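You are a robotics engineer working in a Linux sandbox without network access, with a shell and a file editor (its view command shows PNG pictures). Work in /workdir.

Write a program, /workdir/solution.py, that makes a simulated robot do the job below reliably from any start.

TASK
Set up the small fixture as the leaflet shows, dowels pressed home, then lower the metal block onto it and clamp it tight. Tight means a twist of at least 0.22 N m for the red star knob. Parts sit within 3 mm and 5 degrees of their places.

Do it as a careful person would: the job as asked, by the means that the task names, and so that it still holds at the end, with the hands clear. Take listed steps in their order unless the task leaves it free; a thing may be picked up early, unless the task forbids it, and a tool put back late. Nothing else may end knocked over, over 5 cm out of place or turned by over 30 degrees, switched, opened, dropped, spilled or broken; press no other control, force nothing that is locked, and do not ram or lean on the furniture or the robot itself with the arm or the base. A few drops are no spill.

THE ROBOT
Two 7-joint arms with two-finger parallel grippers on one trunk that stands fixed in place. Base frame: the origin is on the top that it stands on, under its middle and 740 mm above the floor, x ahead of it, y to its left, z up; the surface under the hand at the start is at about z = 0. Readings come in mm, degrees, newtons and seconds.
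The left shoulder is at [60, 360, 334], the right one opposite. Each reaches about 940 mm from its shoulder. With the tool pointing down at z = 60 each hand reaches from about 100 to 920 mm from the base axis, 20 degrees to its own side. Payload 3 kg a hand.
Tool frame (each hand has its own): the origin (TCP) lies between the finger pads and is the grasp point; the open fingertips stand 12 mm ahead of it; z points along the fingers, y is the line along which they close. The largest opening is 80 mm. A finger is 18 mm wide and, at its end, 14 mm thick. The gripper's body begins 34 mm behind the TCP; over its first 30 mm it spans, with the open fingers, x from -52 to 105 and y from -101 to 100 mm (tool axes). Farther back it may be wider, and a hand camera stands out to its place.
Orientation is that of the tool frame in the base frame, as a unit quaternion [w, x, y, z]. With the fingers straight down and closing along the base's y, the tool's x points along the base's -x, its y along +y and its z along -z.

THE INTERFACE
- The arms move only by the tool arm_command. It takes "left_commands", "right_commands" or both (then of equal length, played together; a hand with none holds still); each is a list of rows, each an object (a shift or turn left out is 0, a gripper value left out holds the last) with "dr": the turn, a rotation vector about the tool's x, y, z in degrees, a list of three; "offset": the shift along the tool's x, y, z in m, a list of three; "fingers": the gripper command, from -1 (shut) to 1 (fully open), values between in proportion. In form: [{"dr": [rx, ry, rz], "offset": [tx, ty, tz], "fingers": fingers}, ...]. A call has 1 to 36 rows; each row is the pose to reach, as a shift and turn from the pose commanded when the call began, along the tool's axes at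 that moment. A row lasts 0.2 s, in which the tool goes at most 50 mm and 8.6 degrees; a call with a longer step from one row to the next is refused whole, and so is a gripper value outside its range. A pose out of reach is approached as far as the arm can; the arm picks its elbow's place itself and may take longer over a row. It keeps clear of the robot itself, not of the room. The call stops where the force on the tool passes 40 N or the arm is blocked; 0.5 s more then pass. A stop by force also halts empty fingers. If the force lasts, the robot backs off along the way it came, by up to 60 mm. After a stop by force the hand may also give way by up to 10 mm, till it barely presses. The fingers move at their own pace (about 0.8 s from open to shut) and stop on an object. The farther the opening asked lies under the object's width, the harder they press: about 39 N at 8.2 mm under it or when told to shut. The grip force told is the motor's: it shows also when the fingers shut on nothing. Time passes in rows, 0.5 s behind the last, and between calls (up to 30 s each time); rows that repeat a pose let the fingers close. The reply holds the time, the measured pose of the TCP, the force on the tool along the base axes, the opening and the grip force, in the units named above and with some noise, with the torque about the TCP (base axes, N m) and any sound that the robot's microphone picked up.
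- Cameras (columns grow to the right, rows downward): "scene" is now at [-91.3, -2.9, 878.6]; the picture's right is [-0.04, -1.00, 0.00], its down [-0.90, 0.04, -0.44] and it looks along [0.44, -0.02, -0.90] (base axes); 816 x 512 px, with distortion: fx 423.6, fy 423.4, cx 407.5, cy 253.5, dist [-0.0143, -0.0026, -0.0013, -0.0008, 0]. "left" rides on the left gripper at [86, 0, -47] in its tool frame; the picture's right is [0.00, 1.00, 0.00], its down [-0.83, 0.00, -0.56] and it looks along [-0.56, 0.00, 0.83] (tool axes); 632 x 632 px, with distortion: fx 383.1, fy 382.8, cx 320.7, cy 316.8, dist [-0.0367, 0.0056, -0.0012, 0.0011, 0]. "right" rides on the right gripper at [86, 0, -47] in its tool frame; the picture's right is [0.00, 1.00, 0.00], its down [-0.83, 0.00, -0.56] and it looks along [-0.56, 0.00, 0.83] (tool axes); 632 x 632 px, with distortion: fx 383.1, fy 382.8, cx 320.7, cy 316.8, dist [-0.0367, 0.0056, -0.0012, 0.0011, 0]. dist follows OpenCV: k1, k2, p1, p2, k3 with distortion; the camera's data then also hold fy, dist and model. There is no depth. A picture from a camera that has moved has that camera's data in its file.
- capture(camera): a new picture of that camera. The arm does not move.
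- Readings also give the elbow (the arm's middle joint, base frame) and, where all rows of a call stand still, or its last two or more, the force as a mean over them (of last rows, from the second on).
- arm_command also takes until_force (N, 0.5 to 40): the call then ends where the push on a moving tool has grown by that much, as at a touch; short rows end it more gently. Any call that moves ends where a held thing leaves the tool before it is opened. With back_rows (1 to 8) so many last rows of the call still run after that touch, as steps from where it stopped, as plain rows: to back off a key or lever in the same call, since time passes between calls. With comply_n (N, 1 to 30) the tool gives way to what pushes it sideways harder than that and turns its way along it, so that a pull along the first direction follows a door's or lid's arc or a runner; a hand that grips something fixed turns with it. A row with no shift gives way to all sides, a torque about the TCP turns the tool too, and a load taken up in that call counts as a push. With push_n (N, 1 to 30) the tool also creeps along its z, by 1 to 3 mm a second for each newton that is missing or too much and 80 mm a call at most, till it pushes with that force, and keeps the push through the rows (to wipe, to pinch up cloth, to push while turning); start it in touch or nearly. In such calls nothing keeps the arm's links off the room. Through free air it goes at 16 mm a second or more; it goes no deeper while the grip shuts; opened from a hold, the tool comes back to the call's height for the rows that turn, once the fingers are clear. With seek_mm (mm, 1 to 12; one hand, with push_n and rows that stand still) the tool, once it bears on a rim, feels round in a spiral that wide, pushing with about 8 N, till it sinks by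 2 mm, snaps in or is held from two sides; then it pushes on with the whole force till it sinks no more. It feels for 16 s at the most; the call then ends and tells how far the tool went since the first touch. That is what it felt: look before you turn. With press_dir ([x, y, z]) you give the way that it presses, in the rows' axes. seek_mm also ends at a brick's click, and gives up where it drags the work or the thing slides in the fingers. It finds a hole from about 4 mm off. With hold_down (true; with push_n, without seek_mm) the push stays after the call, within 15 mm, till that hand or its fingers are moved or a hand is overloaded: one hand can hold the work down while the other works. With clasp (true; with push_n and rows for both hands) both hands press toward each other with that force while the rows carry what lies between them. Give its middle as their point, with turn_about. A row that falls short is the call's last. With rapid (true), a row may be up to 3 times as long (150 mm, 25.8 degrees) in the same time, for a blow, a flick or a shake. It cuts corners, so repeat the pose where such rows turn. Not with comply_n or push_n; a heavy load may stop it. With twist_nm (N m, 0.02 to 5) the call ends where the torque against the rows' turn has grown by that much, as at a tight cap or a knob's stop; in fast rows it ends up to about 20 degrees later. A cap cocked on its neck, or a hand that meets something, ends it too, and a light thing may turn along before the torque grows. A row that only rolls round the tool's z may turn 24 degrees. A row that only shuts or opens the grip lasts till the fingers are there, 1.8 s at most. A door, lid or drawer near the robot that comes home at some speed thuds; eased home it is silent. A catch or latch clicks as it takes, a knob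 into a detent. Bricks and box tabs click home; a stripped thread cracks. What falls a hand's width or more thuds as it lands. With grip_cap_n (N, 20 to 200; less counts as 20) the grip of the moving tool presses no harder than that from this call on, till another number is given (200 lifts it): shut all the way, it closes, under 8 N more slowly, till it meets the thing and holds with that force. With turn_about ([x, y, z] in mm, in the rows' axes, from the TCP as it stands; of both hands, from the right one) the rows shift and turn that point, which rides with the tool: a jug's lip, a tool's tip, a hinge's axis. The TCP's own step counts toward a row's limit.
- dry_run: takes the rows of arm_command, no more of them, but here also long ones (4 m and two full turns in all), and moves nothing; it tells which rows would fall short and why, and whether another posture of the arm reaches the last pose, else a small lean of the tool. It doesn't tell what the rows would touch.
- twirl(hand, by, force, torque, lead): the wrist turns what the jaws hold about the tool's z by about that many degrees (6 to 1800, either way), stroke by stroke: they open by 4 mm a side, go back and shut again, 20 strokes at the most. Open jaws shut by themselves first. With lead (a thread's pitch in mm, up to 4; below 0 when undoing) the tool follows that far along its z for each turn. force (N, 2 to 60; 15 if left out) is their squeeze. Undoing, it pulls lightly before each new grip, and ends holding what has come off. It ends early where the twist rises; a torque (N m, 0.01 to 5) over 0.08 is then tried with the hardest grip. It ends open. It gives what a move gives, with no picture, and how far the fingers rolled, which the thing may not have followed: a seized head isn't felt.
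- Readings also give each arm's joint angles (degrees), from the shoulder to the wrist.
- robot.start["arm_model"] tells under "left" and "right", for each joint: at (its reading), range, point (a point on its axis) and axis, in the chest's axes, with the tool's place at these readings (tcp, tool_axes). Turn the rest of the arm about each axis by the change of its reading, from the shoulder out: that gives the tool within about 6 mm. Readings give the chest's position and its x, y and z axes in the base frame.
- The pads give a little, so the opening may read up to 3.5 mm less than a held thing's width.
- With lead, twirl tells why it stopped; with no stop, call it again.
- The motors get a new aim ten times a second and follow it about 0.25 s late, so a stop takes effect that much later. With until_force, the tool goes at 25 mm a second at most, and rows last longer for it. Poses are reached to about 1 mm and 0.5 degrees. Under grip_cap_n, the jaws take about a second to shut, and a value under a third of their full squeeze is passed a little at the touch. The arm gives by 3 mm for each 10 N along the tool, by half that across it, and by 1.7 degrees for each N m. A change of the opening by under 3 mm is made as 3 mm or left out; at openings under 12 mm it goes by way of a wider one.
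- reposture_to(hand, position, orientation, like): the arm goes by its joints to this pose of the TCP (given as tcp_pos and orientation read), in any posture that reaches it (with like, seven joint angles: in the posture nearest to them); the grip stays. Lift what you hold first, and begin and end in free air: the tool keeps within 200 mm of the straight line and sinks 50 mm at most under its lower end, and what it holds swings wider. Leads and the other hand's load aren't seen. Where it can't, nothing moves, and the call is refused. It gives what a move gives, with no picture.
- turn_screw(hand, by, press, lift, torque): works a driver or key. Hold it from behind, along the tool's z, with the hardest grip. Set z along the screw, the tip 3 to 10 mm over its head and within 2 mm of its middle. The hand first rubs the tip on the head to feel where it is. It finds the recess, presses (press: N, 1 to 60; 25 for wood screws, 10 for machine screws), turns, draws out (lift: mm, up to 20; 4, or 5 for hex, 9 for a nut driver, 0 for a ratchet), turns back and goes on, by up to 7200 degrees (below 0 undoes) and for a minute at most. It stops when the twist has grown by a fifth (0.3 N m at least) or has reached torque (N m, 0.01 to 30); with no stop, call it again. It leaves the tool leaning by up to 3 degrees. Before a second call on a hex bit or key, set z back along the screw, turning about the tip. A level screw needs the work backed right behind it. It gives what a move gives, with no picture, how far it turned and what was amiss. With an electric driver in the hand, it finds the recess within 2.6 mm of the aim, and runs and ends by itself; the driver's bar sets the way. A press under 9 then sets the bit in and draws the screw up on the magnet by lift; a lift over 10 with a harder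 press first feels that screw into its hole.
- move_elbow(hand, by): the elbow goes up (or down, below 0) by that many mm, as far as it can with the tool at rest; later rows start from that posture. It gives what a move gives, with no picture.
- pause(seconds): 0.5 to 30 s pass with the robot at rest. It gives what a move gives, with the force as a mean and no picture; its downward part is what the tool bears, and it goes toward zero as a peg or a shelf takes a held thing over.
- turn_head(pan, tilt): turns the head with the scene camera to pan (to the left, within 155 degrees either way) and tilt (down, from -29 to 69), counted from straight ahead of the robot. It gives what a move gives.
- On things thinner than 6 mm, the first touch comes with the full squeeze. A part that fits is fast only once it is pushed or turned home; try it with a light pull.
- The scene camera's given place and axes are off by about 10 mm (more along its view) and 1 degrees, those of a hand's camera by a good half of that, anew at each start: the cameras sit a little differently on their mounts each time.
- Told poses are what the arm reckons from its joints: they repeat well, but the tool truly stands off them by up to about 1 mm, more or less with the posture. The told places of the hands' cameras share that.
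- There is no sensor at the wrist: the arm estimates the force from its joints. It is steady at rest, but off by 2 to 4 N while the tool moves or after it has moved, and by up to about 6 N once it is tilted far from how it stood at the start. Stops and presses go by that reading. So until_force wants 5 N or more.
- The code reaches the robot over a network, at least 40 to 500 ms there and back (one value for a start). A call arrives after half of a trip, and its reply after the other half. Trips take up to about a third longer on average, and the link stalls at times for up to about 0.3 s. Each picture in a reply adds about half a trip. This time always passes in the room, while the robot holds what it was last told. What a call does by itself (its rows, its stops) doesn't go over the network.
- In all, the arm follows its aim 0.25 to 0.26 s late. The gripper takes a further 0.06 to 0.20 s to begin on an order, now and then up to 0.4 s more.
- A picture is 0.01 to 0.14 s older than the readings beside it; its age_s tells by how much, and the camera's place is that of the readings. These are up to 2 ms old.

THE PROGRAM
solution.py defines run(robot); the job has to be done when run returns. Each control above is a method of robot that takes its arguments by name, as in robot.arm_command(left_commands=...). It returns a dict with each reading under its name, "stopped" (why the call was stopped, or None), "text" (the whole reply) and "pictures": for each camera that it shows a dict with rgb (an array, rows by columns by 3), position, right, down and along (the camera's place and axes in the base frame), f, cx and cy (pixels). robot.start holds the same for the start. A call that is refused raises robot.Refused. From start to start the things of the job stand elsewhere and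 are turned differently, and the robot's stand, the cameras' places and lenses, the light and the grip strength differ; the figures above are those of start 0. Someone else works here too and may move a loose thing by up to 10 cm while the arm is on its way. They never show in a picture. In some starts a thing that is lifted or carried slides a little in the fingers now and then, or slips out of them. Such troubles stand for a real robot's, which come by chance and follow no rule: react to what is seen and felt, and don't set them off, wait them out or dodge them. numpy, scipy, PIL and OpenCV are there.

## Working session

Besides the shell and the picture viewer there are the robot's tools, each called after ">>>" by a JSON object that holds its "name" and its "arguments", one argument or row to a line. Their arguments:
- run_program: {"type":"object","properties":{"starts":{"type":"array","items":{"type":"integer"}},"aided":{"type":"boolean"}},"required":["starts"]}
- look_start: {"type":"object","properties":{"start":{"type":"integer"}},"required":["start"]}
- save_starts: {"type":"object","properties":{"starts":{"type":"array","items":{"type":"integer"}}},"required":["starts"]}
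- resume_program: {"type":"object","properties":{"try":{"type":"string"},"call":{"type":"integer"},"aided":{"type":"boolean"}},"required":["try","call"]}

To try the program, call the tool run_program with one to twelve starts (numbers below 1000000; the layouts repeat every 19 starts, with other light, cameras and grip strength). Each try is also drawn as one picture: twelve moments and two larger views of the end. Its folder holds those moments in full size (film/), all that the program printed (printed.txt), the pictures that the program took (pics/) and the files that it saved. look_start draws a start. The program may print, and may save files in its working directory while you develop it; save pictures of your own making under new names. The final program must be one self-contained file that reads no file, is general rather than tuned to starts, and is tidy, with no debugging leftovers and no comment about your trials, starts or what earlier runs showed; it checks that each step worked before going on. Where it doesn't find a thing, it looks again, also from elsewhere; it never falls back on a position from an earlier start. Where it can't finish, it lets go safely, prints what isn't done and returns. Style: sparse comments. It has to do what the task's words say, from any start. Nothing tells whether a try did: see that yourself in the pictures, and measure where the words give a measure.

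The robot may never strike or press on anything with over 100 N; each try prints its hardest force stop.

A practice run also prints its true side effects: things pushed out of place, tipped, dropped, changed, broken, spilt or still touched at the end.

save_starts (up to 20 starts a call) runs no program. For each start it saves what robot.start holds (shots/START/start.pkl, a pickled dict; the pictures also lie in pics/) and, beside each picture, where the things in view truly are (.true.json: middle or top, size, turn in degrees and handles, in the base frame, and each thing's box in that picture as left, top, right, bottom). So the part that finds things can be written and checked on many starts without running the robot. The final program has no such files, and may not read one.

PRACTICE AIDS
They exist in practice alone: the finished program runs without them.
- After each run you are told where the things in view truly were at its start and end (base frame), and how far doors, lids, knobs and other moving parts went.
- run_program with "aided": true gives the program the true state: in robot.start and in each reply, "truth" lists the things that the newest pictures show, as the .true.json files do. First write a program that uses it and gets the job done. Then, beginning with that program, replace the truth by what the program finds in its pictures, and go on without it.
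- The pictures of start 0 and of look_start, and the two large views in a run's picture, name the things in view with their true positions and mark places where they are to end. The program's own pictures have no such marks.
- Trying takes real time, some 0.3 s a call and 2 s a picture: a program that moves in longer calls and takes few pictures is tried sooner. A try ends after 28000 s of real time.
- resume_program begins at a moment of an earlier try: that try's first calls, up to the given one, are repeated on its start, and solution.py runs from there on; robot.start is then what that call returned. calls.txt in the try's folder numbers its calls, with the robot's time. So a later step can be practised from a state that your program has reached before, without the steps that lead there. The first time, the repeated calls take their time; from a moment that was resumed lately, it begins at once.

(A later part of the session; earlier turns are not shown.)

```bash
cd /workdir && wc -l src/*.py && cat dev/mk.sh && cat dev/debug.py
```

```text
  297 src/1_geometry.py
  140 src/2_camera.py
  266 src/3_search.py
  207 src/4_arm.py
  241 src/5_plan.py
  754 src/6_job.py
 1905 total
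#!/bin/bash
cd /workdir; python3 - "$@" <<'PY'
import sys,glob
parts=[open(f).read().rstrip('\n')+'\n' for f in sorted(glob.glob('src/[1-9]_*.py'))+sys.argv[1:]]
open('solution.py','w').write('\n\n'.join(parts))
compile(open('solution.py').read(),'solution.py','exec')
PY
import pickle, time, functools
np.set_printoptions(suppress=True, precision=1, linewidth=200)
NAMES = {'pallet plate': 'plate', 'metal block': 'block', 'clamp strap': 'strap', 'thin dowel': 'thin', 'thick dowel': 'thick',
         'red star knob': 'knob', 'leaflet': 'leaflet', 'dowel holder': 'holder'}
DBG = dict(n=0, depth=0, job=None, stack=[], calls=0, clock=0)
_LOG = open('log.txt', 'w'); _print = print
def _log(*a): _print(' ' * DBG['depth'], *a, file=_LOG, flush=True)
def print(*a):
    _log('PRINT', *a)
    if str(a[0]).startswith(('Trouble', 'Not', 'Done')): _print(*a)
def _short(x):
    if isinstance(x, Arm): return x.side
    if isinstance(x, np.ndarray) and x.shape == (4, 4): return f'<{x[:3, 3]} y{heading(x):.1f}>'
    if isinstance(x, np.ndarray) and x.shape == (3,): return str(x)
    if isinstance(x, tuple): return '(' + ', '.join(_short(y) for y in x) + ')'
    return str(x)[:40] if isinstance(x, (str, int, float, bool, type(None), np.floating)) else type(x).__name__
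class _Robot:
    def __init__(s, r): s.r = r; s.start = r.start; s.Refused = r.Refused
    def __getattr__(s, k):
        f = getattr(s.r, k)
        def g(**kw):
            DBG['calls'] += 1
            try: r = f(**kw)
            except s.Refused as e: _log('REFUSED', k, e); raise
            DBG['clock'] = r.get('clock', DBG['clock'])
            if k == 'dry_run':
                if 'fall short' in r['text']: _log('dry_run:', r['text'][:200].replace('\n', ' '))
            elif k == 'capture':
                DBG['n'] += 1; cam = kw['camera']; job = DBG['job']; arm = next((a for a in job.arms if a.side == cam), None)
                tag = [t for t in DBG['stack'] if t not in ('look_at',)][-1:]
                d = dict(pic=r['pictures'][cam], truth=r.get('truth'), things=dict(job.things), members=dict(job.members), shift=job.scene_shift)
                if arm: d.update(mount=arm.mount, tool=arm.pose, opening=arm.opening, fixture=arm.fixture, held=arm.held, grip=arm.grip)
                pickle.dump(d, open(f"{DBG['n']:03d}_{cam[0]}_{''.join(tag)}.pkl", 'wb'))
                t = [(t['centre'], t['yaw'], t['tilt']) for t in r.get('truth') or [] if NAMES.get(t['name']) == DBG.get('part')]
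                _log(f"pic {DBG['n']:03d} {cam} #{DBG['calls']}", *t)
            else:
                h = kw.get('hand') or ('left' if 'left_commands' in kw else 'right')
                extra = [l for l in r['text'].split('\n') if not l.startswith(('left_', 'right_', 'chest', 'head', 'clock', 'left joints', 'right joints', 'stops so far', 'hardest press'))]
                _log(f"#{DBG['calls']} t{DBG['clock']:.0f} {k[:6]} {h[0]}", np.array(r[h + '_tcp_pos']), 'f', np.array(r[h + '_contact_force']), 'o', r[h + '_gripper_width'], 'q', np.round(r[h + '_joint angles']).astype(int),
                     {a: b for a, b in kw.items() if not a.endswith('commands') and a not in ('hand', 'position', 'orientation', 'like')} or '', ' | '.join(extra)[:330].replace('; the commanded pose now lies on the row\'s line, as far along as the tool got', '').replace('the force on the tool changed by as much as was asked', 'TOUCH'))
            return r
        return g
def _trace(cls, names):
    for n in names.split():
        if not hasattr(cls, n): continue
        def wrap_(f, n=n):
            def g(self, *a, **k):
                if n == 'mount':
                    DBG['part'] = a[0]
                    state = dict(things=self.things, members=self.members, scene_shift=self.scene_shift, arms=[(x.mount, x.fixture) for x in self.arms], start={k: v for k, v in self.robot.start.items() if k != 'pictures'})
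                    pickle.dump(state, open(f"state_{a[0]}_{DBG['calls']}.st", 'wb'))
                _log('>', n, *map(_short, a[:3])); DBG['depth'] += 1; DBG['stack'].append(n)
                try:
                    r = f(self, *a, **k)
                    if r is not None and n not in ('look_at', 'go_to_best'): _log('=', r if n == 'survey' else _short(r))
                    if n == 'calibrate': _log(untwist(a[0].fixture), untwist(a[0].mount))
                    if n == 'inspect': _log(_short(self.things[a[0]]))
                    if n in ('pick', 'watch'): _log('grip', a[0].grip[:3, 3], a[0].grip[:3, 2] * 100)
                    return r
                finally: DBG['depth'] -= 1; DBG['stack'].pop()
            return g
        setattr(cls, n, wrap_(getattr(cls, n)))
_trace(Job, 'survey search calibrate inspect bring carry_off drag pick put_down put_back let_go watch lower press mount recover tighten confirm locate hunt turn_over set_right')
_fit = fit
def fit(view, members, T, *a, **k):
    U, q = _fit(view, members, T, *a, **k)
    if DBG['stack'] and (DBG['stack'][-1] in ('pick',) or DBG['stack'][-1] == 'watch' and 'fixture' in members):
        _log('fit', '+'.join(members), U[:3, 3] - T[:3, 3], untwist(inv(T) @ U)[3:], 'q %.2f' % q, 'at', U[:3, 3])
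    return U, q
_best = Hunt.best
def _best2(self, seeds, leaning):
    T, q = _best(self, seeds, leaning); _log('PRINT best', leaning, _short(T), T is not None and T[2, :3] * 100, 'q %.2f' % q); return T, q
Hunt.best = _best2
_init = Job.__init__
def _init2(self, robot):
    DBG['job'] = self; _init(self, _Robot(robot))
Job.__init__ = _init2

_work = Job.work
def _work2(self):
    if self.robot.start['clock'] < 1: return _work(self)
    path = open('/workdir/dev/resume.txt').read().strip()
    st = pickle.load(open(path, 'rb'))
    self.things, self.members, self.scene_shift = st['things'], st['members'], st['scene_shift']
    for a, (m, f) in zip(self.arms, st['arms']): a.mount, a.fixture = m, f
    self.prepare = self.survey
    first = path.split('state_')[1].split('_')[0]
    global STEPS
    STEPS = {k: STEPS[k] for k in list(STEPS)[list(STEPS).index(first):]}
    _work(self)
Job.work = _work2

class _Quit(BaseException): pass
_persist = Job.persist
def _persist2(self, step, remedy, tries):
    return _persist(self, step, remedy, min(tries, 5))
Job.persist = _persist2
```

```bash
cd /workdir && cat src/6_job.py
```

```text
# ---------------------------------------------------------------- the job

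STEPS = {"plate": "laying the plate on its pins", "thin": "pressing the thin dowel home", "thick": "pressing the thick dowel home",
         "block": "lowering the block", "strap": "laying the strap on", "knob": "tightening the knob"}
# How far over its seat a part first meets the fixture, how far over it it may be let go, and the push to get it there.
ENTRIES = {"plate": (PIN_TOP - POST_TOP, 3, 10), "thin": (DOWEL_START, 4, 8), "thick": (DOWEL_START, 4, 8),
           "block": (14, 3, 13), "strap": (STUD_TOP - BLOCK_TOP, 3, 10), "knob": (STUD_TOP - STRAP_TOP, 12, 10)}
TWIST = 0.22
SEARCH_SPOTS = ((330, -330), (330, 330), (200, 0), (520, -430), (520, 430), (450, 0), (250, -520), (250, 520))


class Workplace:
    """Knows where things are, and moves the arms among them."""

    def __init__(self, robot):
        self.robot = robot
        self.arms = [Arm(robot, side) for side in ("left", "right")]
        self.things = {}
        self.members = alone("fixture")
        self.scene_shift = np.zeros(3)
        self.overview, self.mat_end = None, 700
        self.fallen, self.lost_at = set(), {}

    def known(self, arm, *without):
        """The poses of all things, the fixture's as this arm reckons it."""
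        fixture = self.things.get("fixture") if arm.fixture is None else arm.fixture
        poses = {**self.things, **{name: fixture @ seat for name, seat in self.members.items() if fixture is not None}}
        return {name: T for name, T in poses.items() if name not in (*without, arm.held)}

    def room(self, arm, *without):
        other, = (other for other in self.arms if other is not arm)
        return Room(arm, self.known(arm, *without), placed(other.home, PALM), self.mat_end)

    def free_way(self, arm, goal):
        return next((path for path in self.room(arm).routes(goal, arm.opening, arm.load()) if arm.can_follow(path)), None)

    def move(self, arm, goal):
        """Goes to a pose. An arm that is wound up so that it finds no way first takes a plain posture."""
        arm.raise_elbow()
        path = self.free_way(arm, goal)
        if path is None and any(map(arm.unwind, self.room(arm).escapes(arm.opening, arm.load()))):
            path = self.free_way(arm, goal)
        if path is None:
            raise Trouble(f"the {arm.side} arm finds no way")
        if not arm.follow(path, settle=2):
            raise Trouble(f"the {arm.side} arm was stopped on its way: {arm.stopped}")

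    def park(self, arm):
        if norm(arm.pose[:3, 3] - arm.home[:3, 3]) > 10:
            try:
                self.move(arm, arm.home)
            except Trouble:
                arm.follow([raised(arm.pose, max(0, 380 - arm.pose[2, 3]))], until_force=15)
                self.move(arm, arm.home)
            arm.raise_elbow()
            if np.abs(arm.off_plain(arm.home)).max() > 15:
                arm.unwind(arm.home)

    def make_way(self, arm):
        for other in self.arms:
            if other is not arm:
                self.park(other)

    def travel(self, arm, goal):
        self.make_way(arm)
        self.move(arm, goal)

    def go_to_best(self, poses, opening, least, arms=None, without=(), costs=0):
        """Takes the arm that suits best to the easiest of the poses."""
        options = []
        for arm in arms or self.arms:
            strain = self.room(arm, *without).strain(poses, opening, (0, 30), least) + costs
            options += [(cost, arm, T) for cost, T in zip(strain, poses) if np.isfinite(cost)]
        for _, arm, T in sorted(options, key=lambda option: option[0])[:40]:
            self.make_way(arm)
            if not arm.can_follow(self.room(arm).route(arm.pose, T, opening)):
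                self.park(arm)
                if not arm.can_follow(self.room(arm).route(arm.pose, T, opening)):
                    continue
            arm.set_opening(opening)
            self.travel(arm, T)
            return arm
        raise Trouble("no hand can get there")

    def look_at(self, target, marks=(), pitches=(30, 15, 45, 0), yaws=range(0, 360, 30), span=210, arms=None, without=()):
        """A hand's picture of a point, from a side where nothing hides the marks."""
        poses = [looking(target, yaw, pitch, span) for pitch in pitches for yaw in yaws]
        boxes = boxes_of(self.known(self.arms[0], *without))
        marks = np.vstack([target, *marks])
        costs = [20 * hidden((T @ CAMERA)[:3, 3], marks, boxes, 2).mean() + k // len(yaws) / 2 for k, T in enumerate(poses)]
        arm = self.go_to_best(poses, 80, 15, arms, costs=np.array(costs))
        return arm, arm.view()

    def notice(self, view, again):
        """Searches a view for the loose things: where they were, if `again`, and then everywhere."""
        finder = Finder(view)
        if "fixture" in self.things:
            finder.explain(boxes_of({name: self.things["fixture"] @ seat for name, seat in self.members.items()}))
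        loose = [name for name in FACES if name not in self.things or again and name not in self.members]
        loose = [name for name in loose if name == "fixture" or name not in self.members]
        for name in [name for name in loose if name in self.things]:
            T = finder.find(name, around(self.things[name], 22))
            if T is not None:
                loose.remove(name)
                finder.explain(boxes_of({name: T}))
        if not again:
            finder.explain(boxes_of(self.things))
        missed = []
        for name in loose:
            T = finder.find(name)
            if T is None:
                missed.append(name)
            else:
                self.things[name] = T
                finder.explain(boxes_of({name: T}))
        return missed

    def scene(self):
        view = View(self.robot.capture(camera="scene")["pictures"]["scene"])
        view.pose = shifted(view.pose, self.scene_shift)
        return view

    def survey(self):
        for arm in self.arms:
            self.park(arm)
        view = self.scene()
        missed, self.mat_end = self.notice(view, True), Finder(view).mat_end()
        self.overview = view, dict(self.things), [B for arm in self.arms for B in arm.body()]
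        return missed

    def shows_near(self, name, spot):
        """Looks down on the mat around a spot with a hand's camera. Tells whether the part was found."""
        self.things.pop(name, None)
        try:
            _, view = self.look_at((*spot, 0), span=380)
        except Trouble:
            return False
        return name not in self.notice(view, False)

    def search(self, name):
        if not any(self.shows_near(name, spot) for spot in SEARCH_SPOTS):
            raise Trouble(f"the {name} is nowhere to be seen")

    def calibrate(self, arm):
        """Finds the fixture as this arm reckons it, and how the arm's camera sits."""
        views, guess = [], self.things["fixture"]
        boxes = boxes_of(self.known(arm, "fixture"))
        for yaw, pitch, span in ((0, 30, 280), (45, 15, 280), (-90, 0, 260), (-135, 15, 280), (-45, 10, 260), (-180, 30, 280)):
            try:
                _, view = self.look_at(apply(guess, (31, 0, 10)), (), (pitch,), [heading(guess) + yaw * arm.outward], span, [arm],
                                       ["fixture"])
            except Trouble:
                continue
            for depth in (0, 12, -12, 24, -24):
                view.pose = view.told @ pose((0, 0, depth))
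                T = Finder(view).find("fixture", around(guess @ pose((31, 0, 0)), 60))
                if T is not None:
                    T, fits = fit([view], alone("fixture"), T, [20, 20, 20, 1, 1, 3], boxes, (14, 8, 5, 3, 2))
                    if fits > 0.7:
                        views.append((view, T))
                        break
            if len(views) == 4:
                break
        if len(views) < 3:
            raise Trouble("the fixture is not seen well")
        fixture, mount, misfit = calibrate(views, lying("fixture", *views[0][1][:2, 3], heading(views[0][1])), boxes)
        if misfit > 0.6:
            raise Trouble("the pictures of the fixture disagree")
        arm.fixture, arm.mount = fixture, mount
        shift = np.r_[fixture[:2, 3] - guess[:2, 3], 0]
        self.scene_shift += shift
        self.things = {**{name: shifted(T, shift) for name, T in self.things.items()}, "fixture": fixture}

    def refresh(self, arm, view, *without):
        """Corrects the poses of the loose things that a hand's picture shows."""
        for name, T in self.known(arm, *self.members, *without).items():
            if norm(T[:3, 3] - view.eye) < (600 if name == "leaflet" else 380):
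                T, fits = refit(view, name, T, boxes_of(self.known(arm, name)), 7)
                if fits > 0.65:
                    self.things[name] = T

    def inspect(self, name):
        """Finds a part with a hand's camera, with the way round that it lies."""
        if name in self.survey() and name not in self.things:
            self.search(name)
        for attempt in range(4):
            T = self.things[name]
            marks = apply(T, corners(SHAPES[name].half))
            if name == "block":
                yaws = [heading(T) + side + turn for side in (0, 180) for turn in (0, 20, -20, 35, -35)]
                arm, view = self.look_at(T[:3, 3], marks, (0, -12, 8, -24), yaws, 230, without=[name])
            else:
                arm, view = self.look_at(T[:3, 3], marks, without=[name])
            finder = Finder(view)
            finder.explain(boxes_of({member: arm.fixture @ seat for member, seat in self.members.items()}))
            found = finder.find(name, around(T, 25))
            if found is None:
                finder.explain(boxes_of(self.known(arm, name, *self.members)))
                found = finder.find(name, around(T, 130))
                if found is not None:
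                    self.things[name] = found
                    continue
            if found is None:
                if name in self.survey() or attempt:
                    self.search(name)
                continue
            seen = finder.dowel_name(found) if name in DOWELS else name
            if seen != name and seen not in self.members:
                self.things[name], self.things[seen] = self.things.get(seen), lying(seen, *found[:2, 3], heading(found))
                if self.things[name] is None:
                    self.search(name)
                continue
            self.things[name] = {"block": finder.facing_front, "knob": finder.on_lobe}.get(name, np.array)(found)
            self.refresh(arm, view, name)
            return
        raise Trouble(f"the {name} is not seen well")

    def hunt(self, name, spot, seeds):
        """Looks at a spot from three sides for a part in any attitude. Gives the likeliest pose and the share that fits."""
        half, views = SHAPES[name].half, []
        self.things[name] = pose(spot + (0, 0, half.max() - 10)) @ FACE_FRAMES["+" + "xyz"[half.argmax()]]
        for side in (0, 120, 240):
            with contextlib.suppress(Trouble):
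                arm, view = self.look_at(spot + (0, 0, 8), (), (0, 15, -12, 30), range(side - 40, side + 41, 20),
                                         200 + 1.3 * half.max(), without=[name])
                view.pose = shifted(view.pose, (self.things["fixture"] - arm.fixture)[:3, 3])
                views.append(view)
        del self.things[name]
        things = {**self.things, **{member: self.things["fixture"] @ seat for member, seat in self.members.items()}}
        seeds = [T for T in seeds if norm(T[:2, 3] - spot[:2]) < 60]
        return Hunt(views, name, spot, things).find(seeds) if len(views) > 1 else (None, 0)

    def likely_spots(self, name):
        """Where a fallen part may be: where it shows on the mat, where the scene has changed, and on the fixture."""
        before, stood, arms = self.overview
        last = self.things.get(name)
        if name not in self.survey():
            yield self.things[name][:3, 3]
        after, stand, arms_now = self.overview
        known = [B for things in (stood, stand) for other, T in things.items() for B in boxes_of({other: T}) if other != "fixture"]
        fixture, size = self.things["fixture"], 2.7 * np.sqrt(np.sort(SHAPES[name].half)[1:].prod())
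        if last is not None and (last[2, 3] > 45 or name not in self.lost_at):
            yield last[:3, 3]
        if name in self.lost_at and self.shows_near(name, self.lost_at[name]):
            yield self.things[name][:3, 3]
        found = changes(before, after, known + arms + arms_now, boxes_of(self.known(self.arms[0], name)))
        for spot, _ in sorted(found, key=lambda pair: abs(np.log(pair[1] / size)) + norm(pair[0] - fixture[:3, 3]) / 300)[:3]:
            yield spot
        if last is not None:
            yield last[:3, 3]
        yield from apply(fixture, [(65, 35, 10), (65, -35, 10), (130, 0, 10), (0, 0, 10)])
        with contextlib.suppress(Trouble):
            self.search(name)
            yield self.things[name][:3, 3]

    def locate(self, name):
        """Finds a part that has fallen. A dowel mirrors the mat, so a weak match counts if the next spot has none better."""
        seeds = [self.things["fixture"] @ raised(SEATS[name], 3)] + [T for other, T in self.things.items() if other == name]
        overview, tried, found = self.overview, [], []
        for spot in self.likely_spots(name):
            if all(norm(spot - other) > 15 for other in tried):
                tried.append(spot)
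                found.append(self.hunt(name, spot, seeds))
                T, share = max(found, key=lambda pair: pair[1])
                if share > (0.38 if len(found) == 2 and name in DOWELS else 0.5):
                    self.things[name] = T
                    self.lost_at.pop(name, None)
                    self.overview = self.overview[0], dict(self.things), self.overview[2]
                    return T
        self.overview = overview
        raise Trouble(f"the {name} is nowhere to be seen")


class Job(Workplace):
    """Handles the parts."""

    def fittings(self, name):
        """The ways to hold a part so that it can be fitted: cost, arm, grasp, width and seat."""
        found = []
        for arm in self.arms:
            room = self.room(arm, name)
            for grasp, width, cost in grasps(name):
                strain = room.strain([arm.fixture @ seat @ grasp for seat in seats(name)], width + 8, (0, 30, 60, 90))
                found += [(cost + strain[k], arm, grasp, width, seats(name)[k])
                          for k in strain.argsort()[:3] if np.isfinite(strain[k])]
        return found

    def picks(self, name, poses, ways):
        """Pairs poses of a part with ways to hold it, cheapest first."""
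        found = []
        for arm in self.arms:
            pairs = [(way, T) for way in ways if way[1] is arm for T in poses]
            for width in {way[3] for way, _ in pairs}:
< truncated lines 294-457 >
...tow(room.arm, name, P, way)
                    return True
        return False

    def tow(self, arm, name, start, way):
        arm.set_opening(0)
        arm.tried.append(start)
        self.travel(arm, raised(start, 25))
        if not arm.follow([raised(start, -4)], 2, until_force=6):
            pressed = raised(arm.pose, -2)
            arm.follow([pressed] * 3 + [shifted(pressed, way)], 5, until_force=20)
            self.things[name] = shifted(self.things[name], way)
        arm.follow([raised(arm.pose, 40)], 8)

    def uncover(self, name):
        """Takes the plate off again for as long as it takes to fetch a dowel from under it."""
        def take_off():
            if not self.carry_off("plate", self.shifts("plate", self.fittings("plate"))):
                raise Trouble("the plate cannot be taken off")

        self.things["plate"] = self.things["fixture"] @ self.members.pop("plate")
        aboard = {other: self.members.pop(other) for other in DOWELS if other in self.members}
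        try:
            self.persist(take_off, lambda: self.recover("plate") or self.locate("plate"), 2)
            self.survey()
            self.persist(lambda: self.set_right(name), lambda: self.recover(name), 4)
        finally:
            self.persist(lambda: self.mount("plate"), lambda: self.recover("plate"), 10)
            self.members.update(aboard)

    def pick(self, arm, name, T, grasp, width):
        """Goes down over a part, looking again on the way, and lifts it."""
        others, model = boxes_of(self.known(arm, name)), whole(name) if name in self.fallen else name
        arm.set_opening(width + JAW_SLACK)
        arm.tried.append(T @ grasp)
        self.travel(arm, raised(T @ grasp, 50))
        if not self.room(arm, name).arm_is_clear(arm.joint_points() - 50 * Z, 57):
            raise Trouble(f"the {arm.side} forearm has no room")
        seen, fits = refit(arm.view(), model, T, others)
        if fits < 0.25:
            raise Trouble(f"the {name} is no longer where it was")
        if fits > 0.45:
            T = seen
        if not (arm.follow([raised(T @ grasp, 22)], 10, until_force=10) and arm.follow([raised(T @ grasp, 5)], 4, until_force=10)
                and arm.follow([T @ grasp], 3, until_force=10)):
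            raise Trouble(f"the fingers met something beside the {name}")
        view = arm.view()
        if len(visible_edges(view, alone(model), T, others)) > 20 and refit(view, model, T, others, 1.5)[1] < 0.15:
            raise Trouble(f"the {name} is not between the fingers")
        arm.set_opening(0)
        hold, sizes = squared(name, grasp), 2 * SHAPES[name].half
        if arm.opening < min(width, sizes @ np.abs(hold[:3, 1])) - 12 or np.abs(arm.opening + 1 - sizes).min() > 3:
            arm.set_opening(width + JAW_SLACK)
            raise Trouble(f"the {name} was not gripped well")
        arm.held, arm.grip, arm.gripped = name, self.between_pads(inv(arm.pose) @ T, inv(hold)), arm.opening
        if not arm.follow([raised(arm.pose, 25)], 8, settle=2):
            raise Trouble(f"the {name} was not lifted")

    @staticmethod
    def between_pads(grip, planned):
        """A part's pose in the hand, as the closing jaws leave it."""
        off = untwist(grip @ inv(planned))
        return twist(off * (1, 0, 1, 0, 1, 0)) @ planned

    def put_down(self, arm, goal, over=25):
        """Sets the held part down on the table, in the attitude that it was to have with the tool at the goal."""
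        name, place = arm.held, goal @ arm.grip
        self.travel(arm, raised(goal, over))
        if name in self.fallen and self.find_grip(arm, arm.view()):
            corrected = place @ inv(arm.grip)
            if hand_fits(corrected, arm.opening, []):
                goal = corrected
        arm.follow([raised(goal, 12), raised(goal, -3)], 2, until_force=8)
        if not arm.holds():
            raise Trouble(f"the {name} slipped out")
        self.things[name] = arm.pose @ arm.grip
        self.let_go(arm)

    def put_back(self, arm):
        """Returns the held part to where it lay. One that is not seen in the fingers may hang down, and is carried high."""
        over = 25 if self.find_grip(arm, arm.view()) else STUD_TOP + 2 * SHAPES[arm.held].half.max()
        goal = self.things[arm.held] @ inv(arm.grip)
        arm.follow([raised(arm.pose, max(30, goal[2, 3] + over - arm.pose[2, 3]))], 8)
        self.put_down(arm, goal, over)

    def let_go(self, arm):
        arm.set_opening(arm.opening + 10)
        arm.held = None
        arm.follow([raised(arm.pose, 45)], 8)

    def find_grip(self, arm, view):
        """Measures how the part sits in the fingers. Tells whether it was seen."""
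        name = arm.held
        spread = [1, 1, 1, 0.3, 2, 0.3] if name in ROUND else [4, 1.5, 4, 0.5, 5, 0.5]
        members, part, fits = alone(whole(name) if name in self.fallen else name), None, 0
        for slide in (0, -3, 3, -7, 7):
            for side, tilt in itertools.product((0, -2.5, 2.5), (0, -5, 5, -10, 10, -16, 16)) if fits < 0.8 else ():
                start = arm.pose @ pose(CAMERA[:3, 1] * slide + (0, side, 0), pitch=tilt) @ arm.grip
                T, share = fit([view], members, start, spread, (), (9, 6, 3, 2, 1.5), arm.pose)
                if share - abs(tilt) / 300 > fits + 0.02:
                    part, fits = T, share - abs(tilt) / 300
        print("watch", round(fits, 2))
        if fits > 0.35:
            arm.grip = inv(arm.pose) @ part
        return fits > 0.35

    def watch(self, arm):
        """Measures, in one picture, how the part sits in the fingers and where the fixture is."""
        view = arm.view()
        if not (arm.holds() and self.find_grip(arm, view)):
            raise Trouble(f"the {arm.held} does not sit in the fingers")
        return self.fixture_in(arm, view, placed(arm.pose, arm.load()))

    def fixture_in(self, arm, view, boxes):
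        boxes = boxes + boxes_of(self.known(arm, *self.members))
        fixture, fits = fit([view], self.members, arm.fixture, [2, 2, 1, 0.15, 0.15, 0.5], boxes)
        return fixture if fits > 0.5 else arm.fixture

    def lower(self, arm, seat):
        """Lowers the held part to its seat. Where it bears on a rim, it looks again, and then feels for the way in."""
        name = arm.held
        entry, slack, force = ENTRIES[name]
        self.travel(arm, raised(arm.fixture @ seat, entry + 25) @ inv(arm.grip))
        for feels in (0, 2, 2):
            goal = self.watch(arm) @ seat @ inv(arm.grip)
            if all(arm.follow([raised(goal, entry + height)], 5, settle=2, until_force=12) for height in (12, 6, 3)):
                for feel in range(feels + 1):
                    if feel:
                        arm.command([{}] * 3, push_n=8, seek_mm=4, press_dir=(-arm.pose[2, :3]).tolist())
                        goal[:2, 3] = arm.pose[:2, 3]
                    arm.follow([raised(goal, -2 * (name not in DOWELS))], 1.5, until_force=force)
                    short = arm.pose[2, 3] - goal[2, 3]
                    print("short", round(short, 1))
                    if arm.holds() and short < slack:
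                        return raised(seat, short if name in ROUND else 0)
            if not arm.holds():
                raise Trouble(f"the {name} slipped out")
            arm.follow([raised(arm.pose, goal[2, 3] + entry + 25 - arm.pose[2, 3])], 5, settle=2)
        raise Trouble(f"the {name} does not go home")

    def measure(self, arm, name, seat):
        """How far a part is off a seat, along the fixture's axes, by the hand's picture. None if it is not there."""
        view = arm.view()
        fixture = self.fixture_in(arm, view, boxes_of({name: arm.fixture @ seat}))
        T, fits = max((fit([view], alone(name), fixture @ raised(seat, lift), [2, 2, 4, 1, 1, 1], boxes_of(self.known(arm, name)))
                       for lift in (0, -3, 3)), key=lambda found: round(found[1], 1))
        T = inv(fixture) @ T
        print("check", name, T[:3, 3] - seat[:3, 3], round(angle_between(T[:3, 2], seat[:3, 2]), 1), round(fits, 2))
        return T[:3, 3] - seat[:3, 3] if fits > 0.4 and angle_between(T[:3, 2], seat[:3, 2]) < 4 else None

    def confirm(self, arm, name, seat, slack=3):
        for again in (False, True):
            if again:
                arm, _ = self.look_at(apply(arm.fixture, seat[:3, 3]), pitches=(15, 0, 30), without=[name])
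            off = self.measure(arm, name, seat)
            if off is not None and norm(off[:2]) < 2.5 and abs(off[2]) < slack:
                return
        raise Trouble(f"the {name} is not at its place")

    def go_over(self, point, opening, name):
        """Sets a hand upright 25 mm over a point of the fixture. Gives the arm and the tool's pose at that point."""
        poses = [tool(apply(self.things["fixture"], point + (0, 0, 25)), yaw) for yaw in range(0, 360, 30)]
        arm = self.go_to_best(poses, opening, 10, without=[name])
        return arm, tool(apply(arm.fixture, point), heading(arm.pose))

    def press(self, name):
        """Presses a dowel home with the shut fingertips, giving way to what pushes them sideways."""
        arm, goal = self.go_over(SEATS[name][:3, 3] + (0, 0, 14 + tip_depth(0)), 0, name)
        arm.follow([raised(goal, 13)], 4, settle=3)
        rest = arm.force
        arm.follow([raised(goal, 5)], 1.5, settle=3)
        for _ in range(16):
            push, short = arm.force - rest, arm.pose[2, 3] - goal[2, 3]
            if arm.stopped or short < -3 or short < 1.5 and push[2] > 24:
                break
            arm.follow([shifted(arm.pose, (*0.13 * push[:2], -6 if push[2] > 34 else -1.2))], 3, settle=3)
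        short = arm.pose[2, 3] - goal[2, 3]
        arm.follow([raised(arm.pose, 40)], 8)
        if short < -3:
            self.things[name] = arm.fixture @ self.members.pop(name)
            raise Trouble(f"the {name} is not in its hole")
        if short > 1.5:
            raise Trouble(f"the {name} is not pressed home")

    def tighten(self):
        """Runs the knob down the stud until it takes the twist. The fingertips stay well over the strap."""
        arm, over = self.go_over(SEATS["knob"][:3, 3] + (0, 0, 15), 58, "knob")
        goal = raised(over, -7)
        if self.measure(arm, "knob", raised(SEATS["knob"], 5)) is None or not arm.follow([goal], 4, until_force=12):
            raise Trouble("the knob is not on the stud")
        for _ in range(10):
            self.centre(arm, goal)
            arm.read(self.robot.twirl(hand=arm.side, by=720, force=20, torque=TWIST, lead=1.25))
            # The reading is rough, so the twist has to pass its mark amply, and twice.
            if arm.stopped and all(self.turn_on(arm, goal, share * TWIST) > 1.6 * TWIST for share in (2, 3)):
                arm.follow([raised(arm.pose, 45)], 8)
                return self.confirm(arm, "knob", SEATS["knob"])
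        raise Trouble("the knob does not get tight")

    @staticmethod
    def centre(arm, goal):
        """Opens the jaws, winds the wrist back and sets the jaws evenly round the knob."""
        arm.set_opening(58)
        arm.follow(arm.chain.sweep(arm.pose, goal, arm.joints[6], 1))
        arm.follow([goal])

    def turn_on(self, arm, goal, limit):
        """Turns the knob in small steps, till the twist is at the limit or the pads have ridden over a lobe. Gives its peak."""
        self.centre(arm, goal)
        arm.read(self.robot.pause(seconds=1))
        rest, twists, peak = arm.moment[2], [0, 0], 0
        arm.set_opening(0)
        while len(twists) < 30 and peak < limit and not arm.stopped:
            arm.command([{"dr": [0, 0, 2]}] * 4)
            twists.append(arm.moment[2] - rest)
            peak = max(peak, np.median(twists[-3:]))
        print("twists", round(rest * 100), np.round(np.array(twists[2:]) * 100))
        self.centre(arm, goal)
        return peak

    def mount(self, name):
        if name in self.fallen:
            self.set_right(name)
        if name not in self.members:
            arm, seat = self.bring(name)
            seat = self.lower(arm, seat)
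            self.let_go(arm)
            self.confirm(arm, name, seat, 7 if name in ROUND else 3)
            self.members[name] = SEATS[name]
            del self.things[name]
        if name in DOWELS:
            self.press(name)
        elif name == "knob":
            self.tighten()

    def recover(self, name):
        """Frees the hands after a step that went wrong. The part may then lie anyhow."""
        if name not in self.members:
            self.fallen.add(name)
        for arm in self.arms:
            arm.read(self.robot.pause(seconds=0.5))
            if arm.held and not arm.holds():
                self.lost_at[arm.held], arm.held = arm.pose[:2, 3], None
            if arm.held:
                self.put_back(arm)
            elif arm.pose[2, 3] < 250:
                arm.follow([raised(arm.pose, 60)], 8)

    def prepare(self):
        """Finds the fixture with the head's camera, and then exactly with each hand's."""
        for arm in self.arms:
            arm.follow([raised(arm.pose, arm.home[2, 3] - arm.pose[2, 3])])
        self.survey()
        for pan, tilt in ((0, 62), (0, 52), (12, 66), (-12, 66)):
            if not {"fixture", "leaflet"} <= self.things.keys():
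                self.robot.turn_head(pan=pan, tilt=tilt)
                self.survey()
        if "fixture" not in self.things:
            raise Trouble("the fixture is nowhere to be seen")
        for arm in self.arms:
            self.calibrate(arm)

    def persist(self, step, remedy, tries):
        """Repeats a step until it works, with a remedy after each failure."""
        for attempt in range(tries):
            try:
                if attempt:
                    remedy()
                return step()
            except (Trouble, self.robot.Refused) as trouble:
                print("Trouble:", trouble)
        raise Trouble("giving up")

    def stand_down(self):
        """Sets down what a hand still holds, and takes both hands clear."""
        for arm in self.arms:
            if arm.holds():
                with contextlib.suppress(Trouble, self.robot.Refused):
                    self.put_back(arm)
            with contextlib.suppress(Trouble, self.robot.Refused):
                if arm.held:
                    arm.follow([raised(arm.pose, 10 - arm.pose[2, 3])], 4, until_force=8)
                    self.let_go(arm)
                self.park(arm)

    def work(self):
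        to_do = list(STEPS)
        with contextlib.suppress(Trouble):
            self.persist(self.prepare, self.things.clear, 3)
            for name in STEPS:
                self.persist(lambda: self.mount(name), lambda: self.recover(name), 10)
                to_do.remove(name)
        self.stand_down()
        print("Not done: " + ", ".join(STEPS[name] for name in to_do) if to_do else "Done: the block is clamped.")


def run(robot):
    Job(robot).work()
```

```bash
cd /workdir && sed -n 285,462p src/6_job.py
```

```text
                          for k in strain.argsort()[:3] if np.isfinite(strain[k])]
        return found

    def picks(self, name, poses, ways):
        """Pairs poses of a part with ways to hold it, cheapest first."""
        found = []
        for arm in self.arms:
            pairs = [(way, T) for way in ways if way[1] is arm for T in poses]
            for width in {way[3] for way, _ in pairs}:
                some = [(way, T) for way, T in pairs if way[3] == width]
                strain = self.room(arm, name).strain([T @ way[2] for way, T in some], width + JAW_SLACK, swing=ways[0][4] is None)
                found += [(way[0] + cost, T, *way[1:]) for (way, T), cost in zip(some, strain) if np.isfinite(cost)]
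        return sorted(found, key=lambda pick: pick[0])

    def way_to(self, arm, T, width):
        self.make_way(arm)
        arm.raise_elbow()
        return self.room(arm).route(arm.pose, raised(T, 50), width + JAW_SLACK) + [T]

    def holds(self, name, T, ways, tries=12):
        """The picks of a part at T that the robot says it can go for, cheapest first."""
        asked = dict.fromkeys(self.arms, 0)
        for pick in self.picks(name, alike(name, T), ways):
            _, place, arm, grasp, width, _ = pick
            asked[arm] += 1
            if asked[arm] <= tries and arm.can_follow(self.way_to(arm, place @ grasp, width)):
                yield pick

    def can_carry(self, arm, name, grasp, width, T, goal, over, rise=np.inf, plain=False):
        """Whether the arm can go for the part and take it from T to the goal, rising no more than so much on the way."""
        hold = squared(name, grasp)
        start, end = raised(T @ grasp, 25), raised(goal @ hold, over)
        on = self.room(arm, name).route(start, end, width, placed(inv(hold), SHAPES[name].boxes)) + [goal @ hold]
        return (max(P[2, 3] for P in on) < max(start[2, 3], end[2, 3]) + rise and (not plain or arm.chain.solve(on)[1].min() > 2)
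                and arm.can_follow(self.way_to(arm, T @ grasp, width), on))

    def bring(self, name):
        """Picks a part up, first moving it to where it can be taken the right way if need be. Gives arm and seat."""
        ways = self.fittings(name)
        for _ in range(4):
            self.inspect(name)
            for _, T, arm, grasp, width, seat in self.holds(name, self.things[name], ways):
                if self.can_carry(arm, name, grasp, width, T, arm.fixture @ seat, ENTRIES[name][0] + 25, plain=True):
                    self.pick(arm, name, T, grasp, width)
                    return arm, seat
            for arm in self.arms:
                self.park(arm)
            if not (self.carry_off(name, self.shifts(name, ways)) or self.drag(name)):
                break
        raise Trouble(f"the {name} cannot be taken the right way")

    def rough_ways(self, name):
        """The ways to hold a part just to move it. Those that would swing it against something cost more."""
        T, ways = self.things[name], []
        points = near(self.room(self.arms[0], name).goods, T[:3, 3], 90)
        for grasp, width, cost in rough_grasps(name) if lies_level(name, T) else list(any_grasps(name, T, []))[::15]:
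            jams = distance(points, boxes_of({name: T @ grasp @ inv(squared(name, grasp))})) < 0
            ways += [(cost + 4 * jams, arm, grasp, width, None) for arm in self.arms]
        return ways

    def free_spots(self, name, start):
        """Open places on the mat, the best first."""
        points = self.room(self.arms[0], name).points[:, :2]
        radius, rated = norm(SHAPES[name].half), []
        for spot in itertools.product(range(160, 540, 40), range(-440, 441, 40)):
            clear = norm(points - spot, axis=1).min() - radius
            if clear > 20:
                rated.append((norm(start - spot) / 100 + 6 * max(0, 1 - clear / 100), spot))
        return [spot for _, spot in sorted(rated)]

    def carry_off(self, name, moves):
        """Makes the first of the moves that the arm can make, if possible one that stays low. Tells whether it did."""
        low, any_height = itertools.tee(itertools.islice(moves, 60))
        for some, rise in ((itertools.islice(low, 30), 45), (any_height, np.inf)):
            for arm, grasp, width, T, goal in some:
                if self.can_carry(arm, name, grasp, width, T, goal, 25, rise):
                    self.pick(arm, name, T, grasp, width)
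                    self.put_down(arm, goal @ squared(name, grasp))
                    return True
        return False

    def shifts(self, name, ways):
        """Moves that set a part down where it can be taken in one of the ways; the awkward ones come last."""
        holds = list(itertools.islice(self.holds(name, self.things[name], self.rough_ways(name), 40), 5))
        start, ways, awkward = on_table(name, self.things[name]), sorted(ways, key=lambda way: way[0])[:10], []
        for spot in self.free_spots(name, start[:2, 3])[:40:2] if holds else ():
            onward = self.picks(name, [moved(start, spot, turn) for turn in range(0, 360, 30)], ways)
            for (cost, place, *_), (_, T, arm, grasp, width, _) in itertools.product(onward[:3], holds):
                for strain, goal, *_ in self.picks(name, alike(name, place), [(0, arm, squared(name, grasp), width, None)])[:1]:
                    if cost + strain < ways[0][0] + 5.5:
                        yield arm, grasp, width, T, goal
                    else:
                        awkward.append((cost + strain, (arm, grasp, width, T, goal)))
        yield from (move for _, move in sorted(awkward, key=lambda pair: pair[0]))

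    def turns(self, name):
        """Moves that set a fallen part down on the open mat, as near to its right attitude as one grasp allows."""
        T = self.things[name]
        spots, onward = self.free_spots(name, T[:2, 3])[:50:5], {}
        for grasp, width, rest in turnings(name, T, near(self.room(self.arms[0], name).points, T[:3, 3], 150)):
            side = tuple(rest[2, :3].round())
            for _, _, arm, *_ in self.holds(name, T, [(0, arm, grasp, width, None) for arm in self.arms]):
                if side not in onward:
                    onward[side] = self.further_turns(name, rest)
                goals = [moved(rest, spot, turn) for spot in spots for turn in range(0, 360, 30)]
                found = self.picks(name, goals, [(0, arm, grasp, width, None)])
                later = {id(goal): cost for cost, goal, *_ in self.picks(name, [pick[1] for pick in found], onward[side])[::-1]}
                found.sort(key=lambda pick: pick[0] + later.get(id(pick[1]), 20) + norm(pick[1][:3, 3] - T[:3, 3]) / 100)
                for _, goal, *_ in found[:4]:
                    yield arm, grasp, width, T, goal

    def further_turns(self, name, T):
        """The ways to hold a part that stands at T with which it can be turned nearer to its right attitude."""
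        left = turns_left(name, T[2, :3])
        return [(0, arm, grasp, width, None) for grasp, width, rest in (turnings(name, T, []) if left else ())
                if turns_left(name, rest[2, :3]) < left for arm in self.arms][:8]

    def is_seated(self, name, T):
        off = inv(self.things["fixture"] @ SEATS[name]) @ T
        upright = abs(off[2, 2]) if QUARTER_TURNS[name][2] == QUARTER_TURNS[name][3] else off[2, 2]
        return (norm(off[:2, 3]) < 2.5 and -3 < off[2, 3] < (13 if name in ROUND else 2) and upright > np.cos(np.radians(5))
                and (name in ROUND or angle_between(off[:3, 0], X) < 4))

    def set_right(self, name):
        """Turns a fallen part until it lies on the mat as it should, unless it has fallen into its place."""
        for _ in range(6):
            T = self.locate(name)
            if self.is_seated(name, T):
                self.members[name] = SEATS[name]
                del self.things[name]
            if name in self.members or lies_right(name, T):
                return self.fallen.remove(name)
            helpful, any_turn = itertools.tee(self.turns(name))
            helpful = itertools.takewhile(lambda move: turns_left(name, move[4][2, :3]) < max(1, turns_left(name, T[2, :3])), helpful)
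            shifts = self.shifts(name, self.fittings(name)) if lies_level(name, T) else ()
            if not (any(self.carry_off(name, moves) for moves in (helpful, shifts, any_turn)) or self.drag(name)):
                break
        covered = name in DOWELS and "plate" in self.members and norm((T - self.things["fixture"])[:3, 3]) < 125 and T[2, 3] < POST_TOP
        if not covered:
            raise Trouble(f"the {name} cannot be set right")
        self.uncover(name)

    def tows(self, name):
        """Straight tows that take a part through free space to where a hand can grip it, the easiest first."""
        T, room, rough, found = self.things[name], self.room(self.arms[0], name), self.rough_ways(name), []
        for bearing in heading(T) + np.arange(0, 360, 30):
            for length in range(10, 260, 10):
                way = pose(yaw=bearing)[:3, 0] * length
                if distance(near(room.points, T[:3, 3] + way, 120), boxes_of({name: raised(shifted(T, way), 4)})) < 2:
                    break
                if length % 30 == 10:
                    found += [(length / 60 + pick[0], way) for pick in self.picks(name, alike(name, shifted(T, way)), rough)[:1]]
        for _, way in sorted(found, key=lambda tow: tow[0])[:20]:
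            if norm(way) > 20 and any(self.holds(name, shifted(T, way), rough, 2)):
                yield way

    def drag(self, name):
        """Tows a part that no hand can grip toward the open, under the shut fingertips. Tells whether it could try."""
        T, poses = self.things[name], np.array(presses(name, self.things[name]))
        rooms = [self.room(arm, name) for arm in self.arms]
        fitting = [(room, poses[np.isfinite(room.strain(poses, 0, swing=True))]) for room in rooms]
        fitting = [(room, some) for room, some in fitting if len(some)]
        for way in self.tows(name) if fitting else ():
            options = []
            for room, some in fitting:
                strain = np.max([room.strain([shifted(P, way * t) for P in some], 0, swing=True) for t in np.linspace(0, 1, 6)], 0)
                offsets = (some - T)[:, :3, 3]
                costs = strain - offsets @ way / norm(way) / 20 + np.abs((offsets * some[:, :3, 1]).sum(1)) / 8
                options += [(cost, room, P) for cost, P in zip(costs, some) if np.isfinite(cost)]
            for _, room, P in sorted(options, key=lambda option: option[0])[:8]:
                self.make_way(room.arm)
                if room.arm.can_follow(self.room(room.arm).route(room.arm.pose, raised(P, 25), 0), [P, shifted(P, way)]):
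                    self.tow(room.arm, name, P, way)
                    return True
        return False

    def tow(self, arm, name, start, way):
        arm.set_opening(0)
```

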